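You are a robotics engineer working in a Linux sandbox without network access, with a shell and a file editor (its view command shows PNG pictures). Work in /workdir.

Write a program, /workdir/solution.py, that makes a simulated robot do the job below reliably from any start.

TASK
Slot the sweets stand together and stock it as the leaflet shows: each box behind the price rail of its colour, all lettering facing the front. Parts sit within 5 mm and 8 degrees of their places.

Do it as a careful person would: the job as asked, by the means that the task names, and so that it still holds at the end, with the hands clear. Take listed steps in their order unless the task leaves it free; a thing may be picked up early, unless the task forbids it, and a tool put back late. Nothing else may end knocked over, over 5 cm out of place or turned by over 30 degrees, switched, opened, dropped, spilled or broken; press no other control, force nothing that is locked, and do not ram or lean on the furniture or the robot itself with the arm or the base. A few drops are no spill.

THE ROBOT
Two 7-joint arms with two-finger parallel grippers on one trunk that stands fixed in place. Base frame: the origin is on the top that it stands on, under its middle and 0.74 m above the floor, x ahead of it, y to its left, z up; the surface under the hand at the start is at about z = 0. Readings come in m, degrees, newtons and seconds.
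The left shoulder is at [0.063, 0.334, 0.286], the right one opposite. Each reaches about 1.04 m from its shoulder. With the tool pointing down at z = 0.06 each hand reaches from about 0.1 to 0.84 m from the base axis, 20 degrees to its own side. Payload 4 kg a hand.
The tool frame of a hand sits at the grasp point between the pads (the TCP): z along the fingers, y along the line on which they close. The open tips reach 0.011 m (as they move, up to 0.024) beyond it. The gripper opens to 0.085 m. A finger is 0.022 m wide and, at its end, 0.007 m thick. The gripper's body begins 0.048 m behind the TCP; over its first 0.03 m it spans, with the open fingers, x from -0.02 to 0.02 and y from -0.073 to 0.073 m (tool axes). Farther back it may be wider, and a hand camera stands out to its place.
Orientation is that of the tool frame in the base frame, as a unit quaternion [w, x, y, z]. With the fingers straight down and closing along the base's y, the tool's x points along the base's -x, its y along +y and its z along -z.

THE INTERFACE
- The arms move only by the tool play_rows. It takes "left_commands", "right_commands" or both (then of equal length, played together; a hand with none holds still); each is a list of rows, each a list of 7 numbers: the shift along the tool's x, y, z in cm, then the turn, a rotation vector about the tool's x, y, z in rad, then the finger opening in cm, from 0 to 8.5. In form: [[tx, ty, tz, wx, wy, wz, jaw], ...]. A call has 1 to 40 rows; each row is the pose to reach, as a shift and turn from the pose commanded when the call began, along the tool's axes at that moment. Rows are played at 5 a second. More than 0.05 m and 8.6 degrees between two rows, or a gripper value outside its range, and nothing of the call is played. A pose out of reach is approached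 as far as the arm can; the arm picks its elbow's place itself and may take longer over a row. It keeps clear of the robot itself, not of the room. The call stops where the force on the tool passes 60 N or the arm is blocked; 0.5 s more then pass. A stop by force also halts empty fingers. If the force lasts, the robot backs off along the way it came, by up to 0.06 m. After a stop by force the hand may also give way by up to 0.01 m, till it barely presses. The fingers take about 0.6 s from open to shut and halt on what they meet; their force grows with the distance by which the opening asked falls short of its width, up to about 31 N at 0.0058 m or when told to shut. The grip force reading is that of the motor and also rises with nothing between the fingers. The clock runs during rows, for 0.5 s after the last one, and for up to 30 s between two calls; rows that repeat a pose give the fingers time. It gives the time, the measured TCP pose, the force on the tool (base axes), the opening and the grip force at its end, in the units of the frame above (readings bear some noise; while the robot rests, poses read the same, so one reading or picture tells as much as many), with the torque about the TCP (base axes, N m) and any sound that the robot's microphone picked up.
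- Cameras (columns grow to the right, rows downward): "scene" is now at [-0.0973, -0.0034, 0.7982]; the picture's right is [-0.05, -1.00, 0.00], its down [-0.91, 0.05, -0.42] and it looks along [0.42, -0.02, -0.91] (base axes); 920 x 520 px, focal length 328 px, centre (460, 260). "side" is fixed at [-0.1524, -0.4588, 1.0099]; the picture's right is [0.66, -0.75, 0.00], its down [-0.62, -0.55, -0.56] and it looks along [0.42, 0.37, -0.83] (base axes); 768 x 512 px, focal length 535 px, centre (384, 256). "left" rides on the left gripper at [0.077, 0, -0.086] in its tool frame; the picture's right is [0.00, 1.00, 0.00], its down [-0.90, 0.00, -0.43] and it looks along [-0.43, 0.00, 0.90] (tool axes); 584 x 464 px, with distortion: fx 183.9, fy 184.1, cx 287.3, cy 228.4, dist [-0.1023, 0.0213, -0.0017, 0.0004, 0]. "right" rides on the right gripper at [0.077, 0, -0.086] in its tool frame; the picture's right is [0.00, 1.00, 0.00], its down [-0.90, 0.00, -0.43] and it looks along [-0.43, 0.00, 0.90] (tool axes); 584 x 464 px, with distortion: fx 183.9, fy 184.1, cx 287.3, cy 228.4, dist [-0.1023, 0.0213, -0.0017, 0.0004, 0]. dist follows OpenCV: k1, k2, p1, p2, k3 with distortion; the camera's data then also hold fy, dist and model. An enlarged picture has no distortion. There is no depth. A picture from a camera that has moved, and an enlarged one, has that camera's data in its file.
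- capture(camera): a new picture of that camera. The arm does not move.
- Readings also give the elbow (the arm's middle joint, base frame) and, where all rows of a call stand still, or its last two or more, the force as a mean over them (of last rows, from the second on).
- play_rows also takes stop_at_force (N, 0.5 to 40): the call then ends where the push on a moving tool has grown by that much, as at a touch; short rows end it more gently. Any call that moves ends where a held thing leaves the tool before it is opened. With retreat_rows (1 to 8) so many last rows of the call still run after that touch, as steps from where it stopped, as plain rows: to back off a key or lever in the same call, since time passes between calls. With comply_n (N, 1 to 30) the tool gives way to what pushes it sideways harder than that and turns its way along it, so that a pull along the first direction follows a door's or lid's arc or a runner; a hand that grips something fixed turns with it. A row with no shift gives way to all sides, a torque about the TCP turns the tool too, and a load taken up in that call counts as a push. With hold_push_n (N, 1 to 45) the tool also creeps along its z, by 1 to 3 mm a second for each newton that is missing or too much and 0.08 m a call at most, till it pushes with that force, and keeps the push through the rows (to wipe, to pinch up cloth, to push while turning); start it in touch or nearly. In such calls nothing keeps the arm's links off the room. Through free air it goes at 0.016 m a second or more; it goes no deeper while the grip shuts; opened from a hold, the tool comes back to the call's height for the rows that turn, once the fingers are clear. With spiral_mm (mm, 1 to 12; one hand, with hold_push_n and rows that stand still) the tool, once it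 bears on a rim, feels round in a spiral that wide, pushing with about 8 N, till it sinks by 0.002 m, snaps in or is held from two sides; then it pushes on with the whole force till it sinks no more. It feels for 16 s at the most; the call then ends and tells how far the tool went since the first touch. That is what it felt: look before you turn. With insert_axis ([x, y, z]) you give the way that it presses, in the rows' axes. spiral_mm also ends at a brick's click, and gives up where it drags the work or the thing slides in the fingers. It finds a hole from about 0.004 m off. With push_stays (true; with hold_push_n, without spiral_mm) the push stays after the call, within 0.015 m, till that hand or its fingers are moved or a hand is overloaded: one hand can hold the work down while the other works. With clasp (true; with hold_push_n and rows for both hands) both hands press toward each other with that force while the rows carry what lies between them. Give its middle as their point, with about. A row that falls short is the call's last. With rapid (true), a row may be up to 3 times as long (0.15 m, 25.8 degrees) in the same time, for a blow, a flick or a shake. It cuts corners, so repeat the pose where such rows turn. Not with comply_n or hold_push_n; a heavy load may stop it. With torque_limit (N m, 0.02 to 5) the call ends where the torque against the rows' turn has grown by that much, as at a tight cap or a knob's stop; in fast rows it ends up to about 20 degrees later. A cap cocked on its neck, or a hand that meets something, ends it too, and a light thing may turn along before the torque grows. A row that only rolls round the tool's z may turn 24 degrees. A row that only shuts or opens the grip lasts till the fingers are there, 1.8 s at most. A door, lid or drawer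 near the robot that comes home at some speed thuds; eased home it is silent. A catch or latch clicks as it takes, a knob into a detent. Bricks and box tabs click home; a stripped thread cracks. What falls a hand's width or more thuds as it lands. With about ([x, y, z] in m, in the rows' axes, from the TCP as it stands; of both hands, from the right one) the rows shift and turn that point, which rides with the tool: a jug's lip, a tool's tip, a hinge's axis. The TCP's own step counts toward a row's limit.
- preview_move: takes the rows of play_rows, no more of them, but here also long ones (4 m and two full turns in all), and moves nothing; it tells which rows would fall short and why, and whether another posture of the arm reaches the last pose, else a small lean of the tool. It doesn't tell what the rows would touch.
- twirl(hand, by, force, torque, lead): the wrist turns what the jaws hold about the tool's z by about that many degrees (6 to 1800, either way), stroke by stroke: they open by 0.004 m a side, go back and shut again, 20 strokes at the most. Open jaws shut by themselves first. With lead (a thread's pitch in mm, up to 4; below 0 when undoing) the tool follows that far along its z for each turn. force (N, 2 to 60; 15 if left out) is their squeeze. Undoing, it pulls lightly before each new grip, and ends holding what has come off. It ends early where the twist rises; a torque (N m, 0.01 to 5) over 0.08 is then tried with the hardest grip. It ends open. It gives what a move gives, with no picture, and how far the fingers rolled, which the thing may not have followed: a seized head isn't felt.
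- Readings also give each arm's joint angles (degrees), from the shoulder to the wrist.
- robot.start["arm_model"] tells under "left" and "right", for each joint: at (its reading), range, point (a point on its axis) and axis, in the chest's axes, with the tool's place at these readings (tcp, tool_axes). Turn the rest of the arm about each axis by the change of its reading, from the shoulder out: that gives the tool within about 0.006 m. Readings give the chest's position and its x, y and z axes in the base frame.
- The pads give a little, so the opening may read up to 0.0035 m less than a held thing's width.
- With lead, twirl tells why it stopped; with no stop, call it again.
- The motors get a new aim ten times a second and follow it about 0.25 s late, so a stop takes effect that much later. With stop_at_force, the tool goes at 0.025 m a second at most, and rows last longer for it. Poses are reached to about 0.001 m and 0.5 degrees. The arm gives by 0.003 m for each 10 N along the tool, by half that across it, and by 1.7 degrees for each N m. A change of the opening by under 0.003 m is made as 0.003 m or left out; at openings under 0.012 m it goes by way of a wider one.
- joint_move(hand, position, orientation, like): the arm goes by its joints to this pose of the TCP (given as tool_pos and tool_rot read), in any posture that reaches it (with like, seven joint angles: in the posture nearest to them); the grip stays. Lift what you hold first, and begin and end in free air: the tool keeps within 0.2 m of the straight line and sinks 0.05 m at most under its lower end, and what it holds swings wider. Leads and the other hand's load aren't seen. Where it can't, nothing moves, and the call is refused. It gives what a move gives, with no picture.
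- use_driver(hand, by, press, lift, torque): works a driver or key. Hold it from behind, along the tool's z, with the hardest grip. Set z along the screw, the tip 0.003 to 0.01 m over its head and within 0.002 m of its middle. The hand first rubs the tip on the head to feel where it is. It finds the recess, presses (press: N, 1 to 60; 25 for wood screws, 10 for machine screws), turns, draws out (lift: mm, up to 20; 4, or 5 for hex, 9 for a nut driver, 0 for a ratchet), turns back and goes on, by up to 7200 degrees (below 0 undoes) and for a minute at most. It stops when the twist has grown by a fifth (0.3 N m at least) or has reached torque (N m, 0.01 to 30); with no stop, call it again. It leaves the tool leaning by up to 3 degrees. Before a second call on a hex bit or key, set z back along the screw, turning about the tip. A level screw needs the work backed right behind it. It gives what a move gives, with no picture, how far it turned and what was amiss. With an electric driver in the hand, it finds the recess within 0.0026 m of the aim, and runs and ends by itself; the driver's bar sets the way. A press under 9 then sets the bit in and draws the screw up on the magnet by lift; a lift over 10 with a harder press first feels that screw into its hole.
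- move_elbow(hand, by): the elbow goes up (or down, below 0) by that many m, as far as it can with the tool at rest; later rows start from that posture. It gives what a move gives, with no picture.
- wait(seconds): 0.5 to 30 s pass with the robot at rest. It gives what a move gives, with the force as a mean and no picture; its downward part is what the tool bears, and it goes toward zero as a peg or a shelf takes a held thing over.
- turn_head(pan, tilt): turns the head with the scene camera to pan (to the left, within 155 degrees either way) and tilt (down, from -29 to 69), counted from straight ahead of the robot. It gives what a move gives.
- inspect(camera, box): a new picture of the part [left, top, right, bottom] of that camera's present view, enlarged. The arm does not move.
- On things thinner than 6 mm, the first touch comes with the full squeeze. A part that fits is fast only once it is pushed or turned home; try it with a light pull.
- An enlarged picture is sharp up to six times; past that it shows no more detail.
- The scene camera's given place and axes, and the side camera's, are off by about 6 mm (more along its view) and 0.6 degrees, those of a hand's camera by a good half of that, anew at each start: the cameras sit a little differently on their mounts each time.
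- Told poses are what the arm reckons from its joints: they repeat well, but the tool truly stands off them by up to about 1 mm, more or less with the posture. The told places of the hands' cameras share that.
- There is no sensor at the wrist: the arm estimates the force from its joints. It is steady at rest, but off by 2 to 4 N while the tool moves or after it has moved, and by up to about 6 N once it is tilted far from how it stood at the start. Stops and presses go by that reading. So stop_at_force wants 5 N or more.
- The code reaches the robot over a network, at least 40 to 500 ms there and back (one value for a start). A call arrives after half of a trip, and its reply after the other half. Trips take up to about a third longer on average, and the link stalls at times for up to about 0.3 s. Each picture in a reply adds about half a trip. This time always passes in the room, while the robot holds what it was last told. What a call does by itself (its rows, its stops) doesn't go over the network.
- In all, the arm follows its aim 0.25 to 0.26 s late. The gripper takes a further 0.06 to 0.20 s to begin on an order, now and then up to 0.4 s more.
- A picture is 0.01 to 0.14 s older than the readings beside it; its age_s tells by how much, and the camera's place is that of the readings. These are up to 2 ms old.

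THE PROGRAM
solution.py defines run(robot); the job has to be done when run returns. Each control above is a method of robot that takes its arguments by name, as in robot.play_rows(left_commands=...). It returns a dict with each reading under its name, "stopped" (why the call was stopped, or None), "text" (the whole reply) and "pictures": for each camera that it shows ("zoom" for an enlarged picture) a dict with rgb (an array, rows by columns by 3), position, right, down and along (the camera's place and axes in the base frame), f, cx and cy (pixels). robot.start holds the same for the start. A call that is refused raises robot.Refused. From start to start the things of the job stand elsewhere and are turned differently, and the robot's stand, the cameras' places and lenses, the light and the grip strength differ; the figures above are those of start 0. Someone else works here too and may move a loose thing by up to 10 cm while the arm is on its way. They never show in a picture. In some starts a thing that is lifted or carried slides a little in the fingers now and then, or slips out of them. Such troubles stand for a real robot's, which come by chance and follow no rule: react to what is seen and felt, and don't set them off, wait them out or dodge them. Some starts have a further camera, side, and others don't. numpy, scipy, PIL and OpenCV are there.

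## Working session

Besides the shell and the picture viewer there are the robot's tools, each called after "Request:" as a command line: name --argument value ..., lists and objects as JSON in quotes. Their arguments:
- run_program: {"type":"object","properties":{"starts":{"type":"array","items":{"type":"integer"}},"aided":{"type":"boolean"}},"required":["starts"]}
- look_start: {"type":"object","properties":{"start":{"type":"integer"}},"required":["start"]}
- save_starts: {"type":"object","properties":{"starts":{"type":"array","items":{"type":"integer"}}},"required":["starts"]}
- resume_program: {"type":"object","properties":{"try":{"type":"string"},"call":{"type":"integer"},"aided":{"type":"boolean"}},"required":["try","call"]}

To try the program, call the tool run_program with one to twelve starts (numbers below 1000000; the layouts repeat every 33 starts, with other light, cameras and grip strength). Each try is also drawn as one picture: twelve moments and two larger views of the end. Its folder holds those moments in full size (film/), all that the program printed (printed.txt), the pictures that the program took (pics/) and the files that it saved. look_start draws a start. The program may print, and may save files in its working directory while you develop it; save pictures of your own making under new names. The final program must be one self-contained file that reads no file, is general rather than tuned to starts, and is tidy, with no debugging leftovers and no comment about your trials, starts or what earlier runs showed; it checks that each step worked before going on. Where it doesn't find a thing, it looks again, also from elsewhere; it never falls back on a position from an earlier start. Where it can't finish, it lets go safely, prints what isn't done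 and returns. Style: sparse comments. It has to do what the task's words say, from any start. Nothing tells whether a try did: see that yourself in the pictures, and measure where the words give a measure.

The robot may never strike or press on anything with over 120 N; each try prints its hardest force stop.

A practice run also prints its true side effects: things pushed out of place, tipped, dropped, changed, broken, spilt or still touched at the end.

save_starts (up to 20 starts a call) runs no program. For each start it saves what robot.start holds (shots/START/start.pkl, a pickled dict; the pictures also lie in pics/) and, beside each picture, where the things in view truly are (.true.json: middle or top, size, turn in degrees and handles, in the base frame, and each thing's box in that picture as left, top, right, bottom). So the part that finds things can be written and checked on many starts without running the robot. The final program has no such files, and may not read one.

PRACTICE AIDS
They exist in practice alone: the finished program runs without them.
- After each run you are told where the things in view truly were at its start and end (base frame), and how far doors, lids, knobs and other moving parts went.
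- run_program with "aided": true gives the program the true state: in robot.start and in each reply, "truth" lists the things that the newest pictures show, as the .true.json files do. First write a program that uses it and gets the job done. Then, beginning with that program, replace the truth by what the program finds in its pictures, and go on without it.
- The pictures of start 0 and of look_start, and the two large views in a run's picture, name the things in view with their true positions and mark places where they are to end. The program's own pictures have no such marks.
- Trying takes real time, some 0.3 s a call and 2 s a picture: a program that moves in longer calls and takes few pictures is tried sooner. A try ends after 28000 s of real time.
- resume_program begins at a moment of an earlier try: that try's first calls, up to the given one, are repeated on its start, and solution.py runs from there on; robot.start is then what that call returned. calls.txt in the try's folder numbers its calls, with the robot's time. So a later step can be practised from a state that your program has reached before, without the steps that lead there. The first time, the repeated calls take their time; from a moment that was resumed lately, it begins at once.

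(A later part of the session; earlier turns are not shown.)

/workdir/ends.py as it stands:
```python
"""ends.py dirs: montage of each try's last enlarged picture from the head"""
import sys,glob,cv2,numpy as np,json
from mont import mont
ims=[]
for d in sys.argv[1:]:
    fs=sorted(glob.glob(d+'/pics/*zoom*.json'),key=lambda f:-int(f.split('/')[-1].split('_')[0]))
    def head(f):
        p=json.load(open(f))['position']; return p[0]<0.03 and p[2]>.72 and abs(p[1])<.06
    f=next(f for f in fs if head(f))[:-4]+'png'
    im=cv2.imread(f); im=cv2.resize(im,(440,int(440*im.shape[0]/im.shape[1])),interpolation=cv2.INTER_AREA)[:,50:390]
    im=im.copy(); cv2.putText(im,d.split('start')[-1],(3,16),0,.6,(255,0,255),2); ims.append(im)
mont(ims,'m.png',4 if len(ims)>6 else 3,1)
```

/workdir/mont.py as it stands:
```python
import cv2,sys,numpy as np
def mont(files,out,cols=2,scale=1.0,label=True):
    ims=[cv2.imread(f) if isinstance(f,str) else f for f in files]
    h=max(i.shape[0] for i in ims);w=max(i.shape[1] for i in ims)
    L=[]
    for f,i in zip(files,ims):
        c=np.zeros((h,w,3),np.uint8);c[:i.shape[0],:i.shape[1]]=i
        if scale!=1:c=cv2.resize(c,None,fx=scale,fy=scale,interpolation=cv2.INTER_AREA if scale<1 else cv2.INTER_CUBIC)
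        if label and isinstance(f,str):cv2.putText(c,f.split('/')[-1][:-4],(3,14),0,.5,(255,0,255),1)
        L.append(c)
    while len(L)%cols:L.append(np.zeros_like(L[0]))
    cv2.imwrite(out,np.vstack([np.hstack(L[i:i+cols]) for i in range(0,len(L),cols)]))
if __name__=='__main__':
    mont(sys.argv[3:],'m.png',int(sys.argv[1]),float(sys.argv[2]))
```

```bash
cd /workdir; cp solution.py old/sol021.py; rm -rf old/src021; cp -r src old/src021; python3 -c "import solution; print('ok')"
```

```text
ok
```

Request:
run_program --starts '[32,51,177,53,54,55,56,58,59,61,63,64]' --aided false

```text
start 32: the program ran to its end; ended at 944 s after 481 calls; force stops 0; side effects: none; picture: runs/021_start32/film.png
truly, at the start (base frame, m): stepped side middle [0.377, -0.391, 0.106], turned -75.0 degrees; stepped side middle [0.42, -0.38, 0.106], turned -75.0 degrees; white shelf middle [0.044, 0.21, 0.006], turned -9.0 degrees; red price rail middle [0.25, -0.425, 0.023], turned -75.0 degrees; toffee box middle [0.201, -0.019, 0.028], turned 13.0 degrees; toffee box middle [0.103, -0.206, 0.028], turned -87.0 degrees; toffee box middle [0.074, 0.067, 0.028], turned -107.0 degrees; white shelf middle [0.279, 0.289, 0.018], turned 83.0 degrees; green price rail middle [0.292, -0.414, 0.023], turned -75.0 degrees; mint box middle [0.169, -0.17, 0.028], turned -86.0 degrees; mint box middle [0.129, 0.072, 0.028], turned -91.0 degrees; mint box middle [0.095, -0.134, 0.028], turned -163.0 degrees; white shelf middle [0.448, 0.249, 0.018], turned 89.0 degrees; blue price rail middle [0.207, -0.436, 0.023], turned -75.0 degrees; gum box middle [0.187, 0.049, 0.028], turned -105.0 degrees; gum box middle [0.134, -0.037, 0.028], turned -74.0 degrees
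truly, at the end (base frame, m): stepped side middle [0.367, -0.138, 0.11], turned 0.0 degrees; stepped side middle [0.367, 0.058, 0.11], turned 0.0 degrees; white shelf middle [0.415, -0.04, 0.118], turned -90.0 degrees; red price rail middle [0.274, -0.04, 0.057], turned -90.0 degrees; toffee box middle [0.301, 0.023, 0.074], turned 89.0 degrees; toffee box middle [0.301, -0.04, 0.074], turned -90.0 degrees; toffee box middle [0.301, -0.102, 0.074], turned 90.0 degrees; white shelf middle [0.355, -0.039, 0.082], turned -90.0 degrees; green price rail middle [0.333, -0.04, 0.093], turned -90.0 degrees; mint box middle [0.359, 0.022, 0.11], turned -90.0 degrees; mint box middle [0.359, -0.1, 0.11], turned -90.0 degrees; mint box middle [0.359, -0.04, 0.11], turned -90.0 degrees; white shelf middle [0.295, -0.04, 0.046], turned -90.0 degrees; blue price rail middle [0.394, -0.039, 0.129], turned -90.0 degrees; gum box middle [0.42, -0.103, 0.146], turned 90.0 degrees; gum box middle [0.42, 0.022, 0.146], turned -90.0 degrees
The stand is assembled and stocked.

start 51: the program ran to its end; ended at 718 s after 402 calls; force stops 0; side effects: none; picture: runs/021_start51/film.png
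truly, at the start (base frame, m): stepped side middle [0.449, -0.427, 0.106], turned -94.0 degrees; stepped side middle [0.493, -0.429, 0.106], turned -94.0 degrees; white shelf middle [0.155, 0.131, 0.012], turned 37.0 degrees; red price rail middle [0.317, -0.418, 0.023], turned -94.0 degrees; toffee box middle [0.262, -0.117, 0.028], turned -75.0 degrees; toffee box middle [0.175, -0.32, 0.028], turned -101.0 degrees; toffee box middle [0.141, -0.044, 0.028], turned -101.0 degrees; white shelf middle [0.303, 0.134, 0.018], turned -96.0 degrees; green price rail middle [0.361, -0.421, 0.023], turned -94.0 degrees; mint box middle [0.251, -0.233, 0.028], turned -88.0 degrees; mint box middle [0.205, -0.012, 0.028], turned -96.0 degrees; mint box middle [0.139, -0.107, 0.028], turned -70.0 degrees; white shelf middle [0.393, 0.125, 0.018], turned -96.0 degrees; blue price rail middle [0.273, -0.415, 0.023], turned -94.0 degrees; gum box middle [0.261, -0.034, 0.028], turned -97.0 degrees; gum box middle [0.187, -0.174, 0.028], turned -21.0 degrees
truly, at the end (base frame, m): stepped side middle [0.418, -0.042, 0.11], turned 0.0 degrees; stepped side middle [0.418, -0.238, 0.11], turned 0.0 degrees; white shelf middle [0.465, -0.139, 0.118], turned -90.0 degrees; red price rail middle [0.325, -0.14, 0.057], turned -90.0 degrees; toffee box middle [0.351, -0.077, 0.074], turned -90.0 degrees; toffee box middle [0.351, -0.202, 0.074], turned 90.0 degrees; toffee box middle [0.351, -0.139, 0.074], turned -90.0 degrees; white shelf middle [0.346, -0.139, 0.046], turned -90.0 degrees; green price rail middle [0.385, -0.14, 0.093], turned -90.0 degrees; mint box middle [0.41, -0.078, 0.11], turned -90.0 degrees; mint box middle [0.411, -0.14, 0.11], turned -90.0 degrees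; mint box middle [0.411, -0.202, 0.11], turned -90.0 degrees; white shelf middle [0.406, -0.14, 0.082], turned -90.0 degrees; blue price rail middle [0.444, -0.14, 0.129], turned -90.0 degrees; gum box middle [0.47, -0.077, 0.146], turned -90.0 degrees; gum box middle [0.47, -0.139, 0.146], turned -90.0 degrees
The stand is assembled and stocked.

start 177: the program ran to its end; ended at 839 s after 478 calls; force stops 0; side effects: none; picture: runs/021_start177/film.png
truly, at the start (base frame, m): stepped side middle [0.344, -0.459, 0.106], turned -75.0 degrees; stepped side middle [0.387, -0.448, 0.106], turned -75.0 degrees; white shelf middle [0.136, 0.145, 0.009], turned -133.0 degrees; red price rail middle [0.216, -0.492, 0.023], turned -75.0 degrees; toffee box middle [0.26, -0.104, 0.028], turned -93.0 degrees; toffee box middle [0.138, -0.184, 0.028], turned -174.0 degrees; toffee box middle [0.167, -0.001, 0.028], turned -64.0 degrees; white shelf middle [0.308, 0.116, 0.017], turned 97.0 degrees; green price rail middle [0.259, -0.481, 0.023], turned -75.0 degrees; mint box middle [0.254, -0.235, 0.028], turned -108.0 degrees; mint box middle [0.139, -0.119, 0.028], turned -63.0 degrees; mint box middle [0.174, -0.241, 0.028], turned -118.0 degrees; white shelf middle [0.476, 0.127, 0.006], turned 99.0 degrees; blue price rail middle [0.174, -0.503, 0.023], turned -75.0 degrees; gum box middle [0.272, -0.044, 0.028], turned -84.0 degrees; gum box middle [0.212, -0.163, 0.028], turned -93.0 degrees
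truly, at the end (base frame, m): stepped side middle [0.418, -0.238, 0.11], turned 0.0 degrees; stepped side middle [0.418, -0.042, 0.11], turned 0.0 degrees; white shelf middle [0.405, -0.141, 0.082], turned -90.0 degrees; red price rail middle [0.325, -0.141, 0.057], turned -90.0 degrees; toffee box middle [0.352, -0.078, 0.074], turned -90.0 degrees; toffee box middle [0.351, -0.203, 0.074], turned -90.0 degrees; toffee box middle [0.352, -0.141, 0.074], turned -90.0 degrees; white shelf middle [0.346, -0.14, 0.046], turned -90.0 degrees; green price rail middle [0.384, -0.14, 0.093], turned -90.0 degrees; mint box middle [0.41, -0.079, 0.11], turned -90.0 degrees; mint box middle [0.41, -0.141, 0.11], turned -90.0 degrees; mint box middle [0.41, -0.203, 0.11], turned -90.0 degrees; white shelf middle [0.465, -0.14, 0.118], turned -90.0 degrees; blue price rail middle [0.444, -0.141, 0.129], turned -90.0 degrees; gum box middle [0.47, -0.202, 0.146], turned 90.0 degrees; gum box middle [0.471, -0.078, 0.146], turned -91.0 degrees
The stand is assembled and stocked.

start 53: the program ran to its end; ended at 644 s after 395 calls; force stops 0; side effects: none; picture: runs/021_start53/film.png
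truly, at the start (base frame, m): stepped side middle [0.455, -0.4, 0.106], turned -93.0 degrees; stepped side middle [0.499, -0.402, 0.106], turned -93.0 degrees; white shelf middle [0.176, 0.206, 0.016], turned 21.0 degrees; red price rail middle [0.323, -0.394, 0.023], turned -93.0 degrees; toffee box middle [0.26, -0.018, 0.028], turned -92.0 degrees; toffee box middle [0.132, -0.128, 0.028], turned -57.0 degrees; toffee box middle [0.123, 0.041, 0.028], turned -106.0 degrees; white shelf middle [0.339, 0.262, 0.018], turned -101.0 degrees; green price rail middle [0.367, -0.396, 0.023], turned -93.0 degrees; mint box middle [0.287, -0.21, 0.028], turned -85.0 degrees; mint box middle [0.181, 0.062, 0.028], turned -87.0 degrees; mint box middle [0.215, -0.219, 0.028], turned -93.0 degrees; white shelf middle [0.452, 0.235, 0.018], turned -73.0 degrees; blue price rail middle [0.279, -0.392, 0.023], turned -93.0 degrees; gum box middle [0.233, 0.056, 0.028], turned -100.0 degrees; gum box middle [0.173, -0.026, 0.028], turned -57.0 degrees
truly, at the end (base frame, m): stepped side middle [0.417, 0.058, 0.11], turned 0.0 degrees; stepped side middle [0.417, -0.138, 0.11], turned 0.0 degrees; white shelf middle [0.345, -0.039, 0.046], turned -90.0 degrees; red price rail middle [0.324, -0.039, 0.057], turned -90.0 degrees; toffee box middle [0.35, 0.023, 0.074], turned -90.0 degrees; toffee box middle [0.35, -0.039, 0.074], turned -90.0 degrees; toffee box middle [0.351, -0.101, 0.074], turned -90.0 degrees; white shelf middle [0.405, -0.039, 0.082], turned -90.0 degrees; green price rail middle [0.383, -0.039, 0.093], turned -90.0 degrees; mint box middle [0.41, -0.039, 0.11], turned -90.0 degrees; mint box middle [0.409, 0.023, 0.11], turned -90.0 degrees; mint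 box middle [0.41, -0.101, 0.11], turned -90.0 degrees; white shelf middle [0.465, -0.039, 0.118], turned -90.0 degrees; blue price rail middle [0.444, -0.04, 0.129], turned -90.0 degrees; gum box middle [0.47, -0.101, 0.146], turned -90.0 degrees; gum box middle [0.471, -0.039, 0.146], turned -90.0 degrees
The stand is assembled and stocked.

start 54: the program ran to its end; ended at 889 s after 433 calls; force stops 0; side effects: none; picture: runs/021_start54/film.png
truly, at the start (base frame, m): stepped side middle [0.336, -0.582, 0.106], turned -94.0 degrees; stepped side middle [0.38, -0.585, 0.106], turned -94.0 degrees; white shelf middle [0.145, 0.095, 0.018], turned -109.0 degrees; red price rail middle [0.205, -0.573, 0.023], turned -94.0 degrees; toffee box middle [0.264, -0.207, 0.028], turned -82.0 degrees; toffee box middle [0.144, -0.388, 0.028], turned -91.0 degrees; toffee box middle [0.116, -0.219, 0.028], turned -56.0 degrees; white shelf middle [0.249, 0.066, 0.018], turned -97.0 degrees; green price rail middle [0.248, -0.576, 0.023], turned -94.0 degrees; mint box middle [0.272, -0.372, 0.028], turned -87.0 degrees; mint box middle [0.194, -0.129, 0.028], turned -108.0 degrees; mint box middle [0.217, -0.335, 0.028], turned -96.0 degrees; white shelf middle [0.339, 0.056, 0.018], turned -97.0 degrees; blue price rail middle [0.161, -0.57, 0.023], turned -94.0 degrees; gum box middle [0.259, -0.127, 0.028], turned -77.0 degrees; gum box middle [0.16, -0.299, 0.028], turned -93.0 degrees
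truly, at the end (base frame, m): stepped side middle [0.418, -0.338, 0.11], turned 0.0 degrees; stepped side middle [0.418, -0.142, 0.11], turned 0.0 degrees; white shelf middle [0.466, -0.24, 0.118], turned -90.0 degrees; red price rail middle [0.324, -0.24, 0.057], turned -90.0 degrees; toffee box middle [0.35, -0.179, 0.074], turned -90.0 degrees; toffee box middle [0.351, -0.303, 0.074], turned -90.0 degrees; toffee box middle [0.351, -0.241, 0.074], turned 90.0 degrees; white shelf middle [0.406, -0.24, 0.082], turned -90.0 degrees; green price rail middle [0.385, -0.24, 0.093], turned -90.0 degrees; mint box middle [0.411, -0.303, 0.11], turned 90.0 degrees; mint box middle [0.41, -0.178, 0.11], turned -90.0 degrees; mint box middle [0.411, -0.241, 0.11], turned 90.0 degrees; white shelf middle [0.346, -0.241, 0.046], turned -90.0 degrees; blue price rail middle [0.445, -0.24, 0.129], turned -90.0 degrees; gum box middle [0.471, -0.178, 0.146], turned 90.0 degrees; gum box middle [0.471, -0.302, 0.146], turned 90.0 degrees
The stand is assembled and stocked.

start 55: the program ran to its end; ended at 948 s after 496 calls; force stops 0; side effects: none; picture: runs/021_start55/film.png
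truly, at the start (base frame, m): stepped side middle [0.391, -0.496, 0.106], turned -105.0 degrees; stepped side middle [0.434, -0.508, 0.106], turned -105.0 degrees; white shelf middle [0.132, 0.185, 0.009], turned 20.0 degrees; red price rail middle [0.264, -0.462, 0.023], turned -105.0 degrees; toffee box middle [0.254, -0.096, 0.028], turned -90.0 degrees; toffee box middle [0.147, -0.283, 0.028], turned -128.0 degrees; toffee box middle [0.149, 0.004, 0.028], turned -113.0 degrees; white shelf middle [0.325, 0.204, 0.018], turned -96.0 degrees; green price rail middle [0.306, -0.473, 0.023], turned -105.0 degrees; mint box middle [0.241, -0.278, 0.028], turned -85.0 degrees; mint box middle [0.245, 0.051, 0.028], turned -102.0 degrees; mint box middle [0.151, -0.208, 0.028], turned -78.0 degrees; white shelf middle [0.456, 0.169, 0.016], turned 74.0 degrees; blue price rail middle [0.221, -0.45, 0.023], turned -105.0 degrees; gum box middle [0.303, 0.022, 0.028], turned -76.0 degrees; gum box middle [0.198, -0.107, 0.028], turned -63.0 degrees
truly, at the end (base frame, m): stepped side middle [0.417, -0.042, 0.11], turned 0.0 degrees; stepped side middle [0.417, -0.238, 0.11], turned 0.0 degrees; white shelf middle [0.405, -0.14, 0.082], turned -90.0 degrees; red price rail middle [0.323, -0.14, 0.057], turned -90.0 degrees; toffee box middle [0.349, -0.078, 0.074], turned -90.0 degrees; toffee box middle [0.349, -0.202, 0.074], turned -90.0 degrees; toffee box middle [0.35, -0.141, 0.074], turned -90.0 degrees; white shelf middle [0.345, -0.14, 0.046], turned -90.0 degrees; green price rail middle [0.383, -0.14, 0.093], turned -90.0 degrees; mint box middle [0.41, -0.078, 0.11], turned -90.0 degrees; mint box middle [0.409, -0.14, 0.11], turned -90.0 degrees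; mint box middle [0.409, -0.203, 0.11], turned 90.0 degrees; white shelf middle [0.465, -0.139, 0.118], turned -90.0 degrees; blue price rail middle [0.444, -0.139, 0.129], turned -90.0 degrees; gum box middle [0.471, -0.078, 0.146], turned -90.0 degrees; gum box middle [0.47, -0.202, 0.146], turned -90.0 degrees
The stand is assembled and stocked.

start 56: the program ran to its end; ended at 704 s after 387 calls; force stops 0; side effects: none; picture: runs/021_start56/film.png
truly, at the start (base frame, m): stepped side middle [0.368, -0.302, 0.106], turned -109.0 degrees; stepped side middle [0.41, -0.316, 0.106], turned -109.0 degrees; white shelf middle [0.268, 0.446, 0.018], turned -112.0 degrees; red price rail middle [0.244, -0.258, 0.023], turned -109.0 degrees; toffee box middle [0.261, 0.085, 0.028], turned -89.0 degrees; toffee box middle [0.13, 0.031, 0.028], turned -120.0 degrees; toffee box middle [0.129, 0.099, 0.028], turned -121.0 degrees; white shelf middle [0.352, 0.413, 0.018], turned -112.0 degrees; green price rail middle [0.285, -0.273, 0.023], turned -109.0 degrees; mint box middle [0.262, -0.047, 0.028], turned -88.0 degrees; mint box middle [0.313, 0.223, 0.028], turned 82.0 degrees; mint box middle [0.17, -0.051, 0.028], turned -99.0 degrees; white shelf middle [0.436, 0.379, 0.018], turned -112.0 degrees; blue price rail middle [0.202, -0.244, 0.023], turned -109.0 degrees; gum box middle [0.247, 0.158, 0.028], turned -80.0 degrees; gum box middle [0.196, 0.062, 0.028], turned -90.0 degrees
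truly, at the end (base frame, m): stepped side middle [0.417, -0.038, 0.11], turned 0.0 degrees; stepped side middle [0.417, 0.158, 0.11], turned 0.0 degrees; white shelf middle [0.465, 0.06, 0.118], turned -90.0 degrees; red price rail middle [0.323, 0.06, 0.057], turned -90.0 degrees; toffee box middle [0.349, 0.123, 0.074], turned -90.0 degrees; toffee box middle [0.349, 0.061, 0.074], turned -90.0 degrees; toffee box middle [0.349, -0.001, 0.074], turned -90.0 degrees; white shelf middle [0.405, 0.061, 0.082], turned -90.0 degrees; green price rail middle [0.383, 0.061, 0.093], turned -90.0 degrees; mint box middle [0.409, 0.061, 0.11], turned -91.0 degrees; mint box middle [0.41, 0.123, 0.11], turned 89.0 degrees; mint box middle [0.41, -0.001, 0.11], turned -90.0 degrees; white shelf middle [0.345, 0.061, 0.046], turned -90.0 degrees; blue price rail middle [0.444, 0.06, 0.129], turned -90.0 degrees; gum box middle [0.47, 0.122, 0.146], turned -90.0 degrees; gum box middle [0.47, 0.06, 0.146], turned -91.0 degrees
The stand is assembled and stocked.

start 58: the program ran to its end; ended at 862 s after 439 calls; force stops 0; side effects: none; picture: runs/021_start58/film.png
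truly, at the start (base frame, m): stepped side middle [0.409, -0.593, 0.106], turned -87.0 degrees; stepped side middle [0.453, -0.591, 0.106], turned -87.0 degrees; white shelf middle [0.182, 0.145, 0.013], turned -64.0 degrees; red price rail middle [0.277, -0.599, 0.023], turned -87.0 degrees; toffee box middle [0.253, -0.217, 0.028], turned 44.0 degrees; toffee box middle [0.186, -0.414, 0.028], turned -115.0 degrees; toffee box middle [0.163, -0.059, 0.028], turned -89.0 degrees; white shelf middle [0.4, -0.052, 0.006], turned 174.0 degrees; green price rail middle [0.321, -0.597, 0.023], turned -87.0 degrees; mint box middle [0.268, -0.412, 0.028], turned -67.0 degrees; mint box middle [0.248, -0.055, 0.028], turned -75.0 degrees; mint box middle [0.135, -0.241, 0.028], turned -76.0 degrees; white shelf middle [0.459, 0.146, 0.017], turned -110.0 degrees; blue price rail middle [0.233, -0.601, 0.023], turned -87.0 degrees; gum box middle [0.265, -0.133, 0.028], turned -79.0 degrees; gum box middle [0.198, -0.154, 0.028], turned -88.0 degrees
truly, at the end (base frame, m): stepped side middle [0.417, -0.338, 0.11], turned 0.0 degrees; stepped side middle [0.417, -0.142, 0.11], turned 0.0 degrees; white shelf middle [0.405, -0.24, 0.082], turned -90.0 degrees; red price rail middle [0.323, -0.239, 0.057], turned -90.0 degrees; toffee box middle [0.349, -0.24, 0.074], turned 90.0 degrees; toffee box middle [0.349, -0.302, 0.074], turned -90.0 degrees; toffee box middle [0.349, -0.178, 0.074], turned -90.0 degrees; white shelf middle [0.465, -0.24, 0.118], turned -90.0 degrees; green price rail middle [0.384, -0.239, 0.093], turned -90.0 degrees; mint box middle [0.41, -0.302, 0.11], turned 89.0 degrees; mint box middle [0.41, -0.178, 0.11], turned -91.0 degrees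; mint box middle [0.411, -0.24, 0.11], turned 90.0 degrees; white shelf middle [0.345, -0.24, 0.046], turned -90.0 degrees; blue price rail middle [0.444, -0.239, 0.129], turned -90.0 degrees; gum box middle [0.471, -0.179, 0.146], turned 90.0 degrees; gum box middle [0.471, -0.24, 0.146], turned -90.0 degrees
The stand is assembled and stocked.

start 59: the program ran to its end; ended at 792 s after 423 calls; force stops 0; side effects: none; picture: runs/021_start59/film.png
truly, at the start (base frame, m): stepped side middle [0.447, -0.135, 0.106], turned -94.0 degrees; stepped side middle [0.491, -0.138, 0.106], turned -94.0 degrees; white shelf middle [0.142, 0.512, 0.006], turned 107.0 degrees; red price rail middle [0.316, -0.126, 0.023], turned -94.0 degrees; toffee box middle [0.249, 0.201, 0.028], turned -92.0 degrees; toffee box middle [0.122, 0.084, 0.028], turned -75.0 degrees; toffee box middle [0.237, 0.367, 0.028], turned -95.0 degrees; white shelf middle [0.344, 0.514, 0.018], turned -101.0 degrees; green price rail middle [0.36, -0.129, 0.023], turned -94.0 degrees; mint box middle [0.244, 0.049, 0.028], turned -98.0 degrees; mint box middle [0.17, 0.24, 0.028], turned -81.0 degrees; mint box middle [0.184, 0.035, 0.028], turned -102.0 degrees; white shelf middle [0.432, 0.497, 0.018], turned -101.0 degrees; blue price rail middle [0.272, -0.123, 0.023], turned -94.0 degrees; gum box middle [0.335, 0.323, 0.028], turned -93.0 degrees; gum box middle [0.181, 0.148, 0.028], turned -107.0 degrees
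truly, at the end (base frame, m): stepped side middle [0.417, 0.258, 0.11], turned 0.0 degrees; stepped side middle [0.417, 0.062, 0.11], turned 0.0 degrees; white shelf middle [0.465, 0.16, 0.118], turned -90.0 degrees; red price rail middle [0.324, 0.16, 0.057], turned -90.0 degrees; toffee box middle [0.35, 0.222, 0.074], turned -90.0 degrees; toffee box middle [0.351, 0.161, 0.074], turned -90.0 degrees; toffee box middle [0.35, 0.098, 0.074], turned -89.0 degrees; white shelf middle [0.405, 0.161, 0.082], turned -90.0 degrees; green price rail middle [0.384, 0.16, 0.093], turned -90.0 degrees; mint box middle [0.409, 0.223, 0.11], turned -90.0 degrees; mint box middle [0.41, 0.099, 0.11], turned 90.0 degrees; mint box middle [0.411, 0.161, 0.11], turned -89.0 degrees; white shelf middle [0.345, 0.16, 0.046], turned -90.0 degrees; blue price rail middle [0.444, 0.16, 0.129], turned -90.0 degrees; gum box middle [0.47, 0.222, 0.146], turned -90.0 degrees; gum box middle [0.47, 0.098, 0.146], turned -90.0 degrees
The stand is assembled and stocked.

start 61: the program ran to its end; ended at 745 s after 444 calls; force stops 0; side effects: none; picture: runs/021_start61/film.png
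truly, at the start (base frame, m): stepped side middle [0.412, -0.216, 0.106], turned -69.0 degrees; stepped side middle [0.453, -0.2, 0.106], turned -69.0 degrees; white shelf middle [0.216, 0.536, 0.016], turned -92.0 degrees; red price rail middle [0.288, -0.262, 0.023], turned -69.0 degrees; toffee box middle [0.245, 0.135, 0.028], turned -84.0 degrees; toffee box middle [0.207, -0.024, 0.028], turned -97.0 degrees; toffee box middle [0.113, 0.141, 0.028], turned -96.0 degrees; white shelf middle [0.344, 0.459, 0.018], turned -83.0 degrees; green price rail middle [0.329, -0.247, 0.023], turned -69.0 degrees; mint box middle [0.257, 0.016, 0.028], turned -96.0 degrees; mint box middle [0.172, 0.229, 0.028], turned 100.0 degrees; mint box middle [0.152, 0.036, 0.028], turned 3.0 degrees; white shelf middle [0.433, 0.471, 0.018], turned -83.0 degrees; blue price rail middle [0.247, -0.278, 0.023], turned -69.0 degrees; gum box middle [0.243, 0.193, 0.028], turned 9.0 degrees; gum box middle [0.188, 0.111, 0.028], turned -93.0 degrees
truly, at the end (base frame, m): stepped side middle [0.417, 0.012, 0.11], turned 0.0 degrees; stepped side middle [0.418, 0.208, 0.11], turned 0.0 degrees; white shelf middle [0.466, 0.11, 0.118], turned -90.0 degrees; red price rail middle [0.324, 0.11, 0.057], turned -90.0 degrees; toffee box middle [0.35, 0.172, 0.074], turned -90.0 degrees; toffee box middle [0.35, 0.048, 0.074], turned -90.0 degrees; toffee box middle [0.35, 0.109, 0.074], turned -90.0 degrees; white shelf middle [0.405, 0.11, 0.082], turned -90.0 degrees; green price rail middle [0.384, 0.111, 0.093], turned -90.0 degrees; mint box middle [0.41, 0.111, 0.11], turned -90.0 degrees; mint box middle [0.41, 0.173, 0.11], turned 90.0 degrees; mint box middle [0.41, 0.048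, 0.11], turned 90.0 degrees; white shelf middle [0.345, 0.109, 0.046], turned -90.0 degrees; blue price rail middle [0.444, 0.11, 0.129], turned -90.0 degrees; gum box middle [0.47, 0.111, 0.146], turned 90.0 degrees; gum box middle [0.471, 0.173, 0.146], turned -90.0 degrees
The stand is assembled and stocked.

start 63: the program ran to its end; ended at 718 s after 427 calls; force stops 0; side effects: none; picture: runs/021_start63/film.png
truly, at the start (base frame, m): stepped side middle [0.33, -0.371, 0.106], turned -88.0 degrees; stepped side middle [0.374, -0.369, 0.106], turned -88.0 degrees; white shelf middle [0.252, 0.392, 0.017], turned -64.0 degrees; red price rail middle [0.198, -0.376, 0.023], turned -88.0 degrees; toffee box middle [0.254, -0.018, 0.028], turned -92.0 degrees; toffee box middle [0.184, -0.208, 0.028], turned -90.0 degrees; toffee box middle [0.307, 0.134, 0.028], turned 147.0 degrees; white shelf middle [0.384, 0.329, 0.018], turned -80.0 degrees; green price rail middle [0.242, -0.374, 0.023], turned -88.0 degrees; mint box middle [0.269, -0.168, 0.028], turned -87.0 degrees; mint box middle [0.15, 0.019, 0.028], turned -84.0 degrees; mint box middle [0.214, -0.145, 0.028], turned -95.0 degrees; white shelf middle [0.473, 0.344, 0.018], turned -80.0 degrees; blue price rail middle [0.155, -0.377, 0.023], turned -88.0 degrees; gum box middle [0.237, 0.119, 0.028], turned -102.0 degrees; gum box middle [0.231, 0.052, 0.028], turned -105.0 degrees
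truly, at the end (base frame, m): stepped side middle [0.418, -0.138, 0.11], turned 0.0 degrees; stepped side middle [0.417, 0.058, 0.11], turned 0.0 degrees; white shelf middle [0.465, -0.04, 0.118], turned -90.0 degrees; red price rail middle [0.324, -0.04, 0.057], turned -90.0 degrees; toffee box middle [0.35, 0.023, 0.074], turned -89.0 degrees; toffee box middle [0.35, -0.04, 0.074], turned -89.0 degrees; toffee box middle [0.351, -0.102, 0.074], turned 91.0 degrees; white shelf middle [0.405, -0.039, 0.082], turned -90.0 degrees; green price rail middle [0.383, -0.04, 0.093], turned -90.0 degrees; mint box middle [0.409, -0.039, 0.11], turned -90.0 degrees; mint box middle [0.409, 0.023, 0.11], turned -90.0 degrees; mint box middle [0.41, -0.102, 0.11], turned -90.0 degrees; white shelf middle [0.345, -0.039, 0.046], turned -90.0 degrees; blue price rail middle [0.444, -0.04, 0.129], turned -90.0 degrees; gum box middle [0.47, -0.039, 0.146], turned -90.0 degrees; gum box middle [0.47, 0.022, 0.146], turned 90.0 degrees
The stand is assembled and stocked.

start 64: the program ran to its end; ended at 786 s after 264 calls; force stops 0; side effects: none; picture: runs/021_start64/film.png
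truly, at the start (base frame, m): stepped side middle [0.417, -0.356, 0.106], turned -83.0 degrees; stepped side middle [0.461, -0.35, 0.106], turned -83.0 degrees; white shelf middle [0.123, 0.226, 0.013], turned 7.0 degrees; red price rail middle [0.286, -0.372, 0.023], turned -83.0 degrees; toffee box middle [0.261, -0.001, 0.028], turned -99.0 degrees; toffee box middle [0.126, -0.09, 0.028], turned 164.0 degrees; toffee box middle [0.189, 0.15, 0.028], turned -80.0 degrees; white shelf middle [0.301, 0.309, 0.018], turned -80.0 degrees; green price rail middle [0.33, -0.367, 0.023], turned -83.0 degrees; mint box middle [0.267, -0.155, 0.028], turned -72.0 degrees; mint box middle [0.189, 0.077, 0.028], turned -138.0 degrees; mint box middle [0.191, -0.146, 0.028], turned -155.0 degrees; white shelf middle [0.442, 0.336, 0.017], turned -95.0 degrees; blue price rail middle [0.243, -0.378, 0.023], turned -83.0 degrees; gum box middle [0.315, 0.129, 0.028], turned -66.0 degrees; gum box middle [0.193, 0.012, 0.028], turned -113.0 degrees
truly, at the end (base frame, m): stepped side middle [0.417, -0.356, 0.106], turned -83.0 degrees; stepped side middle [0.461, -0.35, 0.106], turned -83.0 degrees; white shelf middle [0.123, 0.226, 0.013], turned 7.0 degrees; red price rail middle [0.286, -0.372, 0.023], turned -83.0 degrees; toffee box middle [0.261, -0.001, 0.028], turned -99.0 degrees; toffee box middle [0.126, -0.09, 0.028], turned 164.0 degrees; toffee box middle [0.189, 0.15, 0.028], turned -80.0 degrees; white shelf middle [0.301, 0.309, 0.018], turned -80.0 degrees; green price rail middle [0.33, -0.367, 0.023], turned -83.0 degrees; mint box middle [0.267, -0.155, 0.028], turned -72.0 degrees; mint box middle [0.189, 0.077, 0.028], turned -138.0 degrees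; mint box middle [0.191, -0.146, 0.028], turned -155.0 degrees; white shelf middle [0.442, 0.336, 0.017], turned -95.0 degrees; blue price rail middle [0.243, -0.378, 0.023], turned -83.0 degrees; gum box middle [0.315, 0.129, 0.028], turned -66.0 degrees; gum box middle [0.193, 0.012, 0.028], turned -113.0 degrees
Not done: whole stand. Last trouble: the head camera does not show the base well.
```

```bash
cd /workdir; python3 ends.py runs/021_*; cp m.png m_ends.png; sed -n 1,45p runs/021_start64/calls.txt | tr '\n' ';'; ls runs/021_start64/pics | head -40 | tr '\n' ' '
```

```text
1 3.8 s joint_move;2 7.3 s joint_move;3 8.9 s turn_head;4 9.2 s capture;5 9.8 s inspect;6 14.4 s joint_move;7 14.8 s inspect;8 25.5 s joint_move;9 25.9 s inspect;10 30.4 s play_rows;11 30.8 s inspect;12 40.1 s joint_move;13 40.5 s inspect;14 45.3 s joint_move;15 45.6 s inspect;16 48.9 s joint_move;17 52.3 s joint_move;18 52.6 s inspect;19 63.7 s joint_move;20 64.0 s inspect;21 67.9 s joint_move;22 68.2 s inspect;23 77.9 s joint_move;24 78.3 s inspect;25 82.4 s play_rows;26 82.8 s inspect;27 85.9 s joint_move;28 86.3 s inspect;29 88.0 s turn_head;30 88.4 s capture;31 88.9 s inspect;32 93.7 s play_rows;33 97.2 s joint_move;34 97.6 s inspect;35 108.3 s joint_move;36 108.7 s inspect;37 112.5 s play_rows;38 112.8 s inspect;39 120.9 s joint_move;40 121.3 s inspect;41 126.0 s joint_move;42 126.4 s inspect;43 129.6 s joint_move;44 133.0 s joint_move;45 133.4 s inspect;000_left.json 000_left.png 000_right.json 000_right.png 000_scene.json 000_scene.png 000_side.json 000_side.png 005_scene.json 005_scene.png 006_zoom.json 006_zoom.png 009_zoom.json 009_zoom.png 012_zoom.json 012_zoom.png 014_zoom.json 014_zoom.png 018_zoom.json 018_zoom.png 021_zoom.json 021_zoom.png 025_zoom.json 025_zoom.png 028_zoom.json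 028_zoom.png 030_zoom.json 030_zoom.png 033_zoom.json 033_zoom.png 035_zoom.json 035_zoom.png 038_zoom.json 038_zoom.png 040_scene.json 040_scene.png 041_zoom.json 041_zoom.png 046_zoom.json 046_zoom.png 
```

View /workdir/m_ends.png

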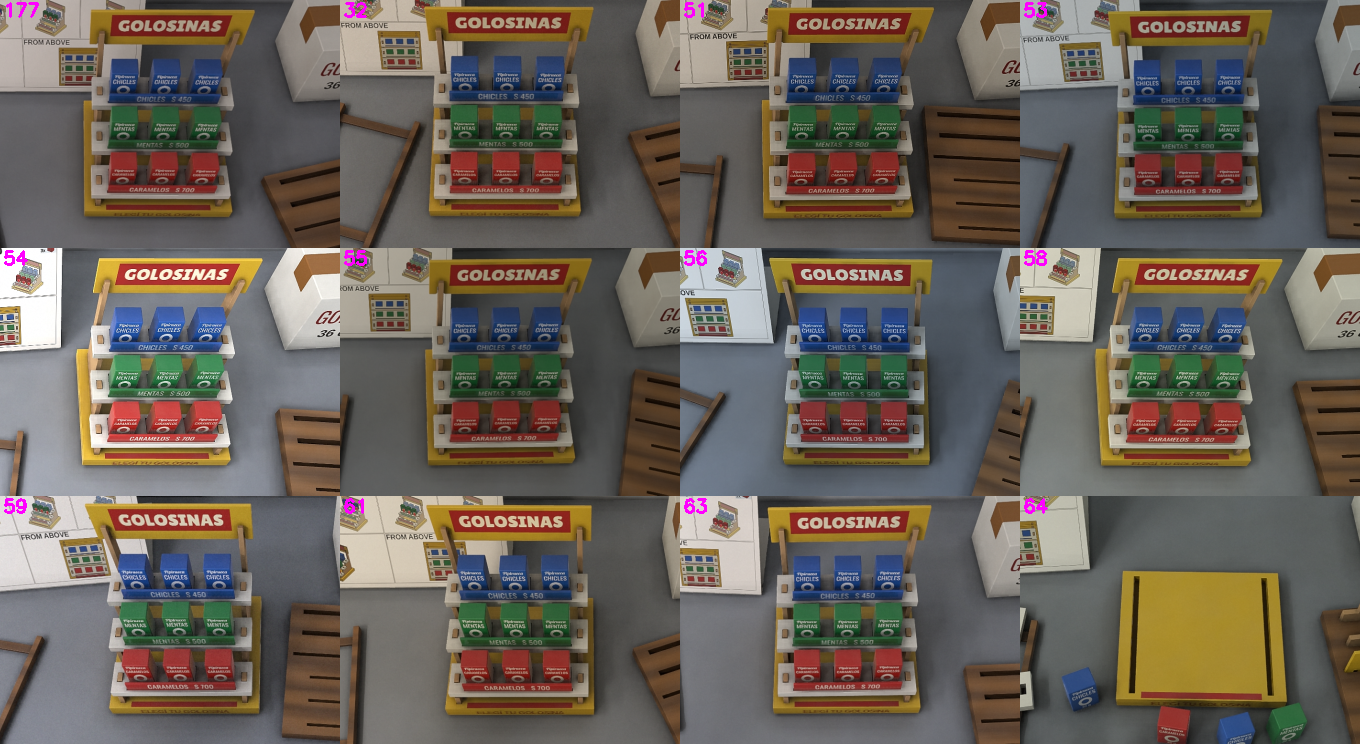

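```bash
cd /workdir; cat runs/021_start64/pics/038_zoom.json; echo; sed -n 14,134p src/p2_vision.py; sed -n '/    def anchor/,/    def sightings/p' src/p5_job.py
```

```text
{"position": [-0.0981, -0.0, 0.7975], "right": [0.0004, -1.0, 0.0], "down": [-0.913, -0.0004, -0.408], "along": [0.408, 0.0002, -0.913], "f": 1307.6, "cx": 395.9, "cy": 512.7, "age_s": 0.043}
def sample(image, uv):
    shape = uv.shape[:-1]
    uv = uv.reshape(-1, shape[-1], 2).astype(np.float32)
    out = cv2.remap(image, uv, None, cv2.INTER_LINEAR, borderMode=cv2.BORDER_REPLICATE)
    return out.reshape(shape + image.shape[2:])


def told_pose(picture):
    axes = np.array([picture['right'], picture['down'], picture['along']]).T
    return pose(1000 * np.array(picture['position']), Rotation.from_matrix(axes).as_matrix())


class Camera:
    def __init__(self, picture):
        self.lens = {k: v for k, v in picture.items() if k != 'rgb'}
        self.size = picture['rgb'].shape[1::-1]
        self.offset = np.eye(4)
        rgb = picture['rgb'][::4, ::4].reshape(-1, 3).astype(float)
        rgb = rgb[(rgb.min(1) > 50) & (rgb.max(1) < 240)]
        self.gains = np.ones(3)
        for spread in (.3, .15):
            even = rgb * self.gains
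            grey = rgb[np.ptp(even, axis=1) < spread * even.max(1)]
            if len(grey) > 100:
                self.gains = 1 / np.median(grey / grey.mean(1, keepdims=True), 0)

    def frame(self, local):
        """The box in the camera's own picture round points given in its frame."""
        lens = self.lens
        xy = np.clip(local[:, :2] / np.maximum(local[:, 2:], 20), -1.7, 1.7)
        k, r2 = lens.get('dist', (0, 0)), np.minimum((xy ** 2).sum(1, keepdims=True), 4)
        uv = xy * (1 + k[0] * r2 + k[1] * r2 ** 2) * lens['f'] + (lens['cx'], lens['cy'])
        size = np.array(self.size)
        lo = np.clip(uv.min(0) - 6, 0, size - 60)
        hi = np.clip(uv.max(0) + 6, lo + 58, size - 1)
        return [int(v) for v in (*lo, *hi)]


class View:
    """An undistorted picture, with the robot's body as it stood then."""

    def __init__(self, picture, camera, hands, arms):
        self.told = told_pose(picture)
        self.T = self.told @ camera.offset
        self.f, self.middle = picture['f'], np.array([picture['cx'], picture['cy']])
        self.size = np.array(picture['rgb'].shape[1::-1])
        self.hands, self.arms = hands.grown(1.5), arms
        rgb = (picture['rgb'] * camera.gains).astype(np.float32)
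        level = np.clip(np.percentile(rgb[::4, ::4].max(2), 60), 70, 130)
        self.rgb = cv2.GaussianBlur(rgb / np.float32(level), (0, 0), .8)
        self.cache, self.gradients = {}, {}

    @property
    def eye(self):
        return self.T[:3, 3]

    def local(self, P):
        return (P - self.eye) @ self.T[:3, :3]

    def project(self, P):
        c = self.local(P)
        return c[..., :2] / np.maximum(c[..., 2:], 1) * self.f + self.middle

    def contains(self, uv, border=3):
        return ((uv > border) & (uv < self.size - 1 - border)).all(-1)

    def scale(self, p):
        """Pixels to a mm at the point p."""
        return self.f / max(self.local(p)[2], 30)

    def shows(self, P, scenery):
        ok = self.contains(self.project(P)) & (self.local(P)[:, 2] > 30)
        near = P[ok] + .6 * unit(self.eye - P[ok])
        ok[ok] = ~(Solid.join([self.hands, scenery]).hides(self.eye, near) | spheres_hide(self.arms, self.eye, near))
        return ok

    def tone(self, colour):
        if colour not in self.cache:
            self.cache[colour] = np.maximum(TONES[colour](*self.rgb.transpose(2, 0, 1)), 0)
        return self.cache[colour]

    def slopes(self, colour, blur):
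        blur = 2 ** (round(2 * np.log2(np.clip(blur, .7, 8))) / 2)
        if (colour, blur) not in self.gradients:
            if len(self.gradients) > 5:
                del self.gradients[next(iter(self.gradients))]
            soft = cv2.GaussianBlur(self.tone(colour), (0, 0), blur)
            self.gradients[colour, blur] = np.dstack(np.gradient(soft)[::-1]) * np.float32(2.5 * np.hypot(blur, 1.2))
        return self.gradients[colour, blur]

    def depths(self, scenery=None):
        """How far off the robot or the given scenery is at each pixel; FAR where there is neither."""
        if 'rays' not in self.cache:
            u, v = np.meshgrid(*(np.arange(2.5, n, 6) for n in self.size))
            rays = np.c_[(np.c_[u.ravel(), v.ravel()] - self.middle) / self.f, np.ones(u.size)]
            ends = self.eye + FAR * rays @ self.T[:3, :3].T
            self.cache['rays'] = ends, u.shape, ~(self.hands.hides(self.eye, ends) | spheres_hide(self.arms, self.eye, ends))
        ends, shape, clear = self.cache['rays']
        depths = np.float32(FAR * clear * (1 if scenery is None else scenery.entry(self.eye, ends))).reshape(shape)
        return cv2.resize(depths, tuple(map(int, self.size)), interpolation=cv2.INTER_NEAREST)

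    def open_mask(self, scenery=None):
        return cv2.blur(np.float32(self.depths(scenery) >= FAR), (6, 6))

    def mask(self, colour, area, ignored):
        """How surely each pixel is of the colour; white is what is paler than the table in the area."""
        tone = self.tone(colour)
        if colour == 'white':
            table = self.from_above(tone, 0, area, 4.)[self.from_above(self.open_mask(ignored), 0, area, 4.) > .9]
            return np.clip(1.6 * (tone - np.percentile(table if len(table) else tone, 40)) - .3, 0, 1).astype(np.float32)
        size = int(7 * self.f / self.eye[2]) | 1
        sure = np.clip(4 * tone - (1.6 if colour == 'tan' else .4), 0, 1)
        return cv2.morphologyEx(sure, cv2.MORPH_CLOSE, np.ones((size, size)))

    def from_above(self, image, z, area, step):
        """The image laid on the level z; rows run along x and columns along y."""
        x, y = np.meshgrid(np.arange(area[0], area[1], step), np.arange(area[2], area[3], step), indexing='ij')
        uv = self.project(np.dstack([x, y, np.full(x.shape, z)]))
        return sample(image, uv) * self.contains(uv, 0)


    def anchor(self, view):
        """Follows the stand in a view from the head, which stays put; tells whether the stand is found."""
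        self.level()
        before, eye = self.base.T, view.T
        share, amount = self.register(view, (4, 4, 3, .2, .2, .5))
        for reach in (15, 40, 110, 110, 110):
            if share < .55:
                view.T = eye
                spread = (reach, reach, 0, 0, 0, 5 + reach / 4)
                blurs = (2 + reach / 20, 1.5 + reach / 40, 2, 1)
                self.fit([view], self.steady(), Freedom(self.stand(), spread, self.base.T), spread, .55, blurs)
                share, amount = self.register(view, (3, 3, 3, .2, .2, .5))
        found = share > .55 and amount > 30
        T = eye @ inv(view.T) @ self.base.T
        T = flat(*T[:2, 3], 0, heading(T))
        moved, turned = apart(before, T)
        note('  anchor', np.round((share, amount, moved, turned), 2))  #D
        fix = (T if found and (moved > 2.5 or turned > .6) else before) @ inv(self.base.T)
        for member in self.stand() + [view]:
            member.T = fix @ member.T
        return found

    def sway(self, view):
        """Follows the sides as they lean together with all that they bear; tells by how much."""
        parts, eye, poses, lean = self.stand()[1:], view.T, [], 0.
        if len(parts) > 2 and self.register(view, (4, 4, 3, .2, .2, .5), [self.base])[0] > .55:
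            for tried in LEANS:
                self.level(tried)
                poses.append([p.T for p in parts])
            self.level(0.)
            lean = LEANS[sum(outline.score(T @ inv(outline.part.T), 1.) for outline, T
                             in zip(self.outlines([view], parts), np.swapaxes(poses, 0, 1))).argmax()]
            self.level(lean)
        note('  sway', lean, untwist(inv(eye) @ view.T))  #D
        view.T = eye
        return lean

    def calibrate(self, arm):
        """Finds how the hand's camera sits, from four unlike views of the base that agree."""
        poses, sights, rough = [], [], self.base.T
        for i, (aside, lean) in enumerate(STATIONS * 3):
            x, y = rough[:2, 3]
            view = self.peer(arm, apply(rough, patch((0, 0), 135, 145, (0, BASE_TOP))), 310,
                             aside=aside, unlike=poses[-3:], leans=(lean, .15, .45, .8))
            poses.append(arm.T)
            for base, share, amount in detect(view, 'base', 'yellow', (x - 250, x + 250, y - 250, y + 250),
                                              Solid.of(), None, 1):
                keep('calibration', view, [base], (share, amount))  #D
                if share > .66 - .01 * i and amount > 80:
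                    sights.append((view.told, inv(view.T) @ base.T))
                    rough = base.T
            if len(sights) == 4:
                offset, T, misfits = hand_eye(*zip(*sights), rough)
                note('calibration', arm.name, untwist(offset), untwist(T), round(misfits.max(), 1))  #D
                if misfits.max() < 1.2 + .35 * i:
                    self.body.cameras[arm.name].offset, self.base.T = offset, T
                    return
                sights.pop(misfits.argmax() if misfits.max() < 12 else 0)
        raise Setback(f'the {arm.name} camera does not show the base well')

    def sightings(self, view, kind, colour, count):
```

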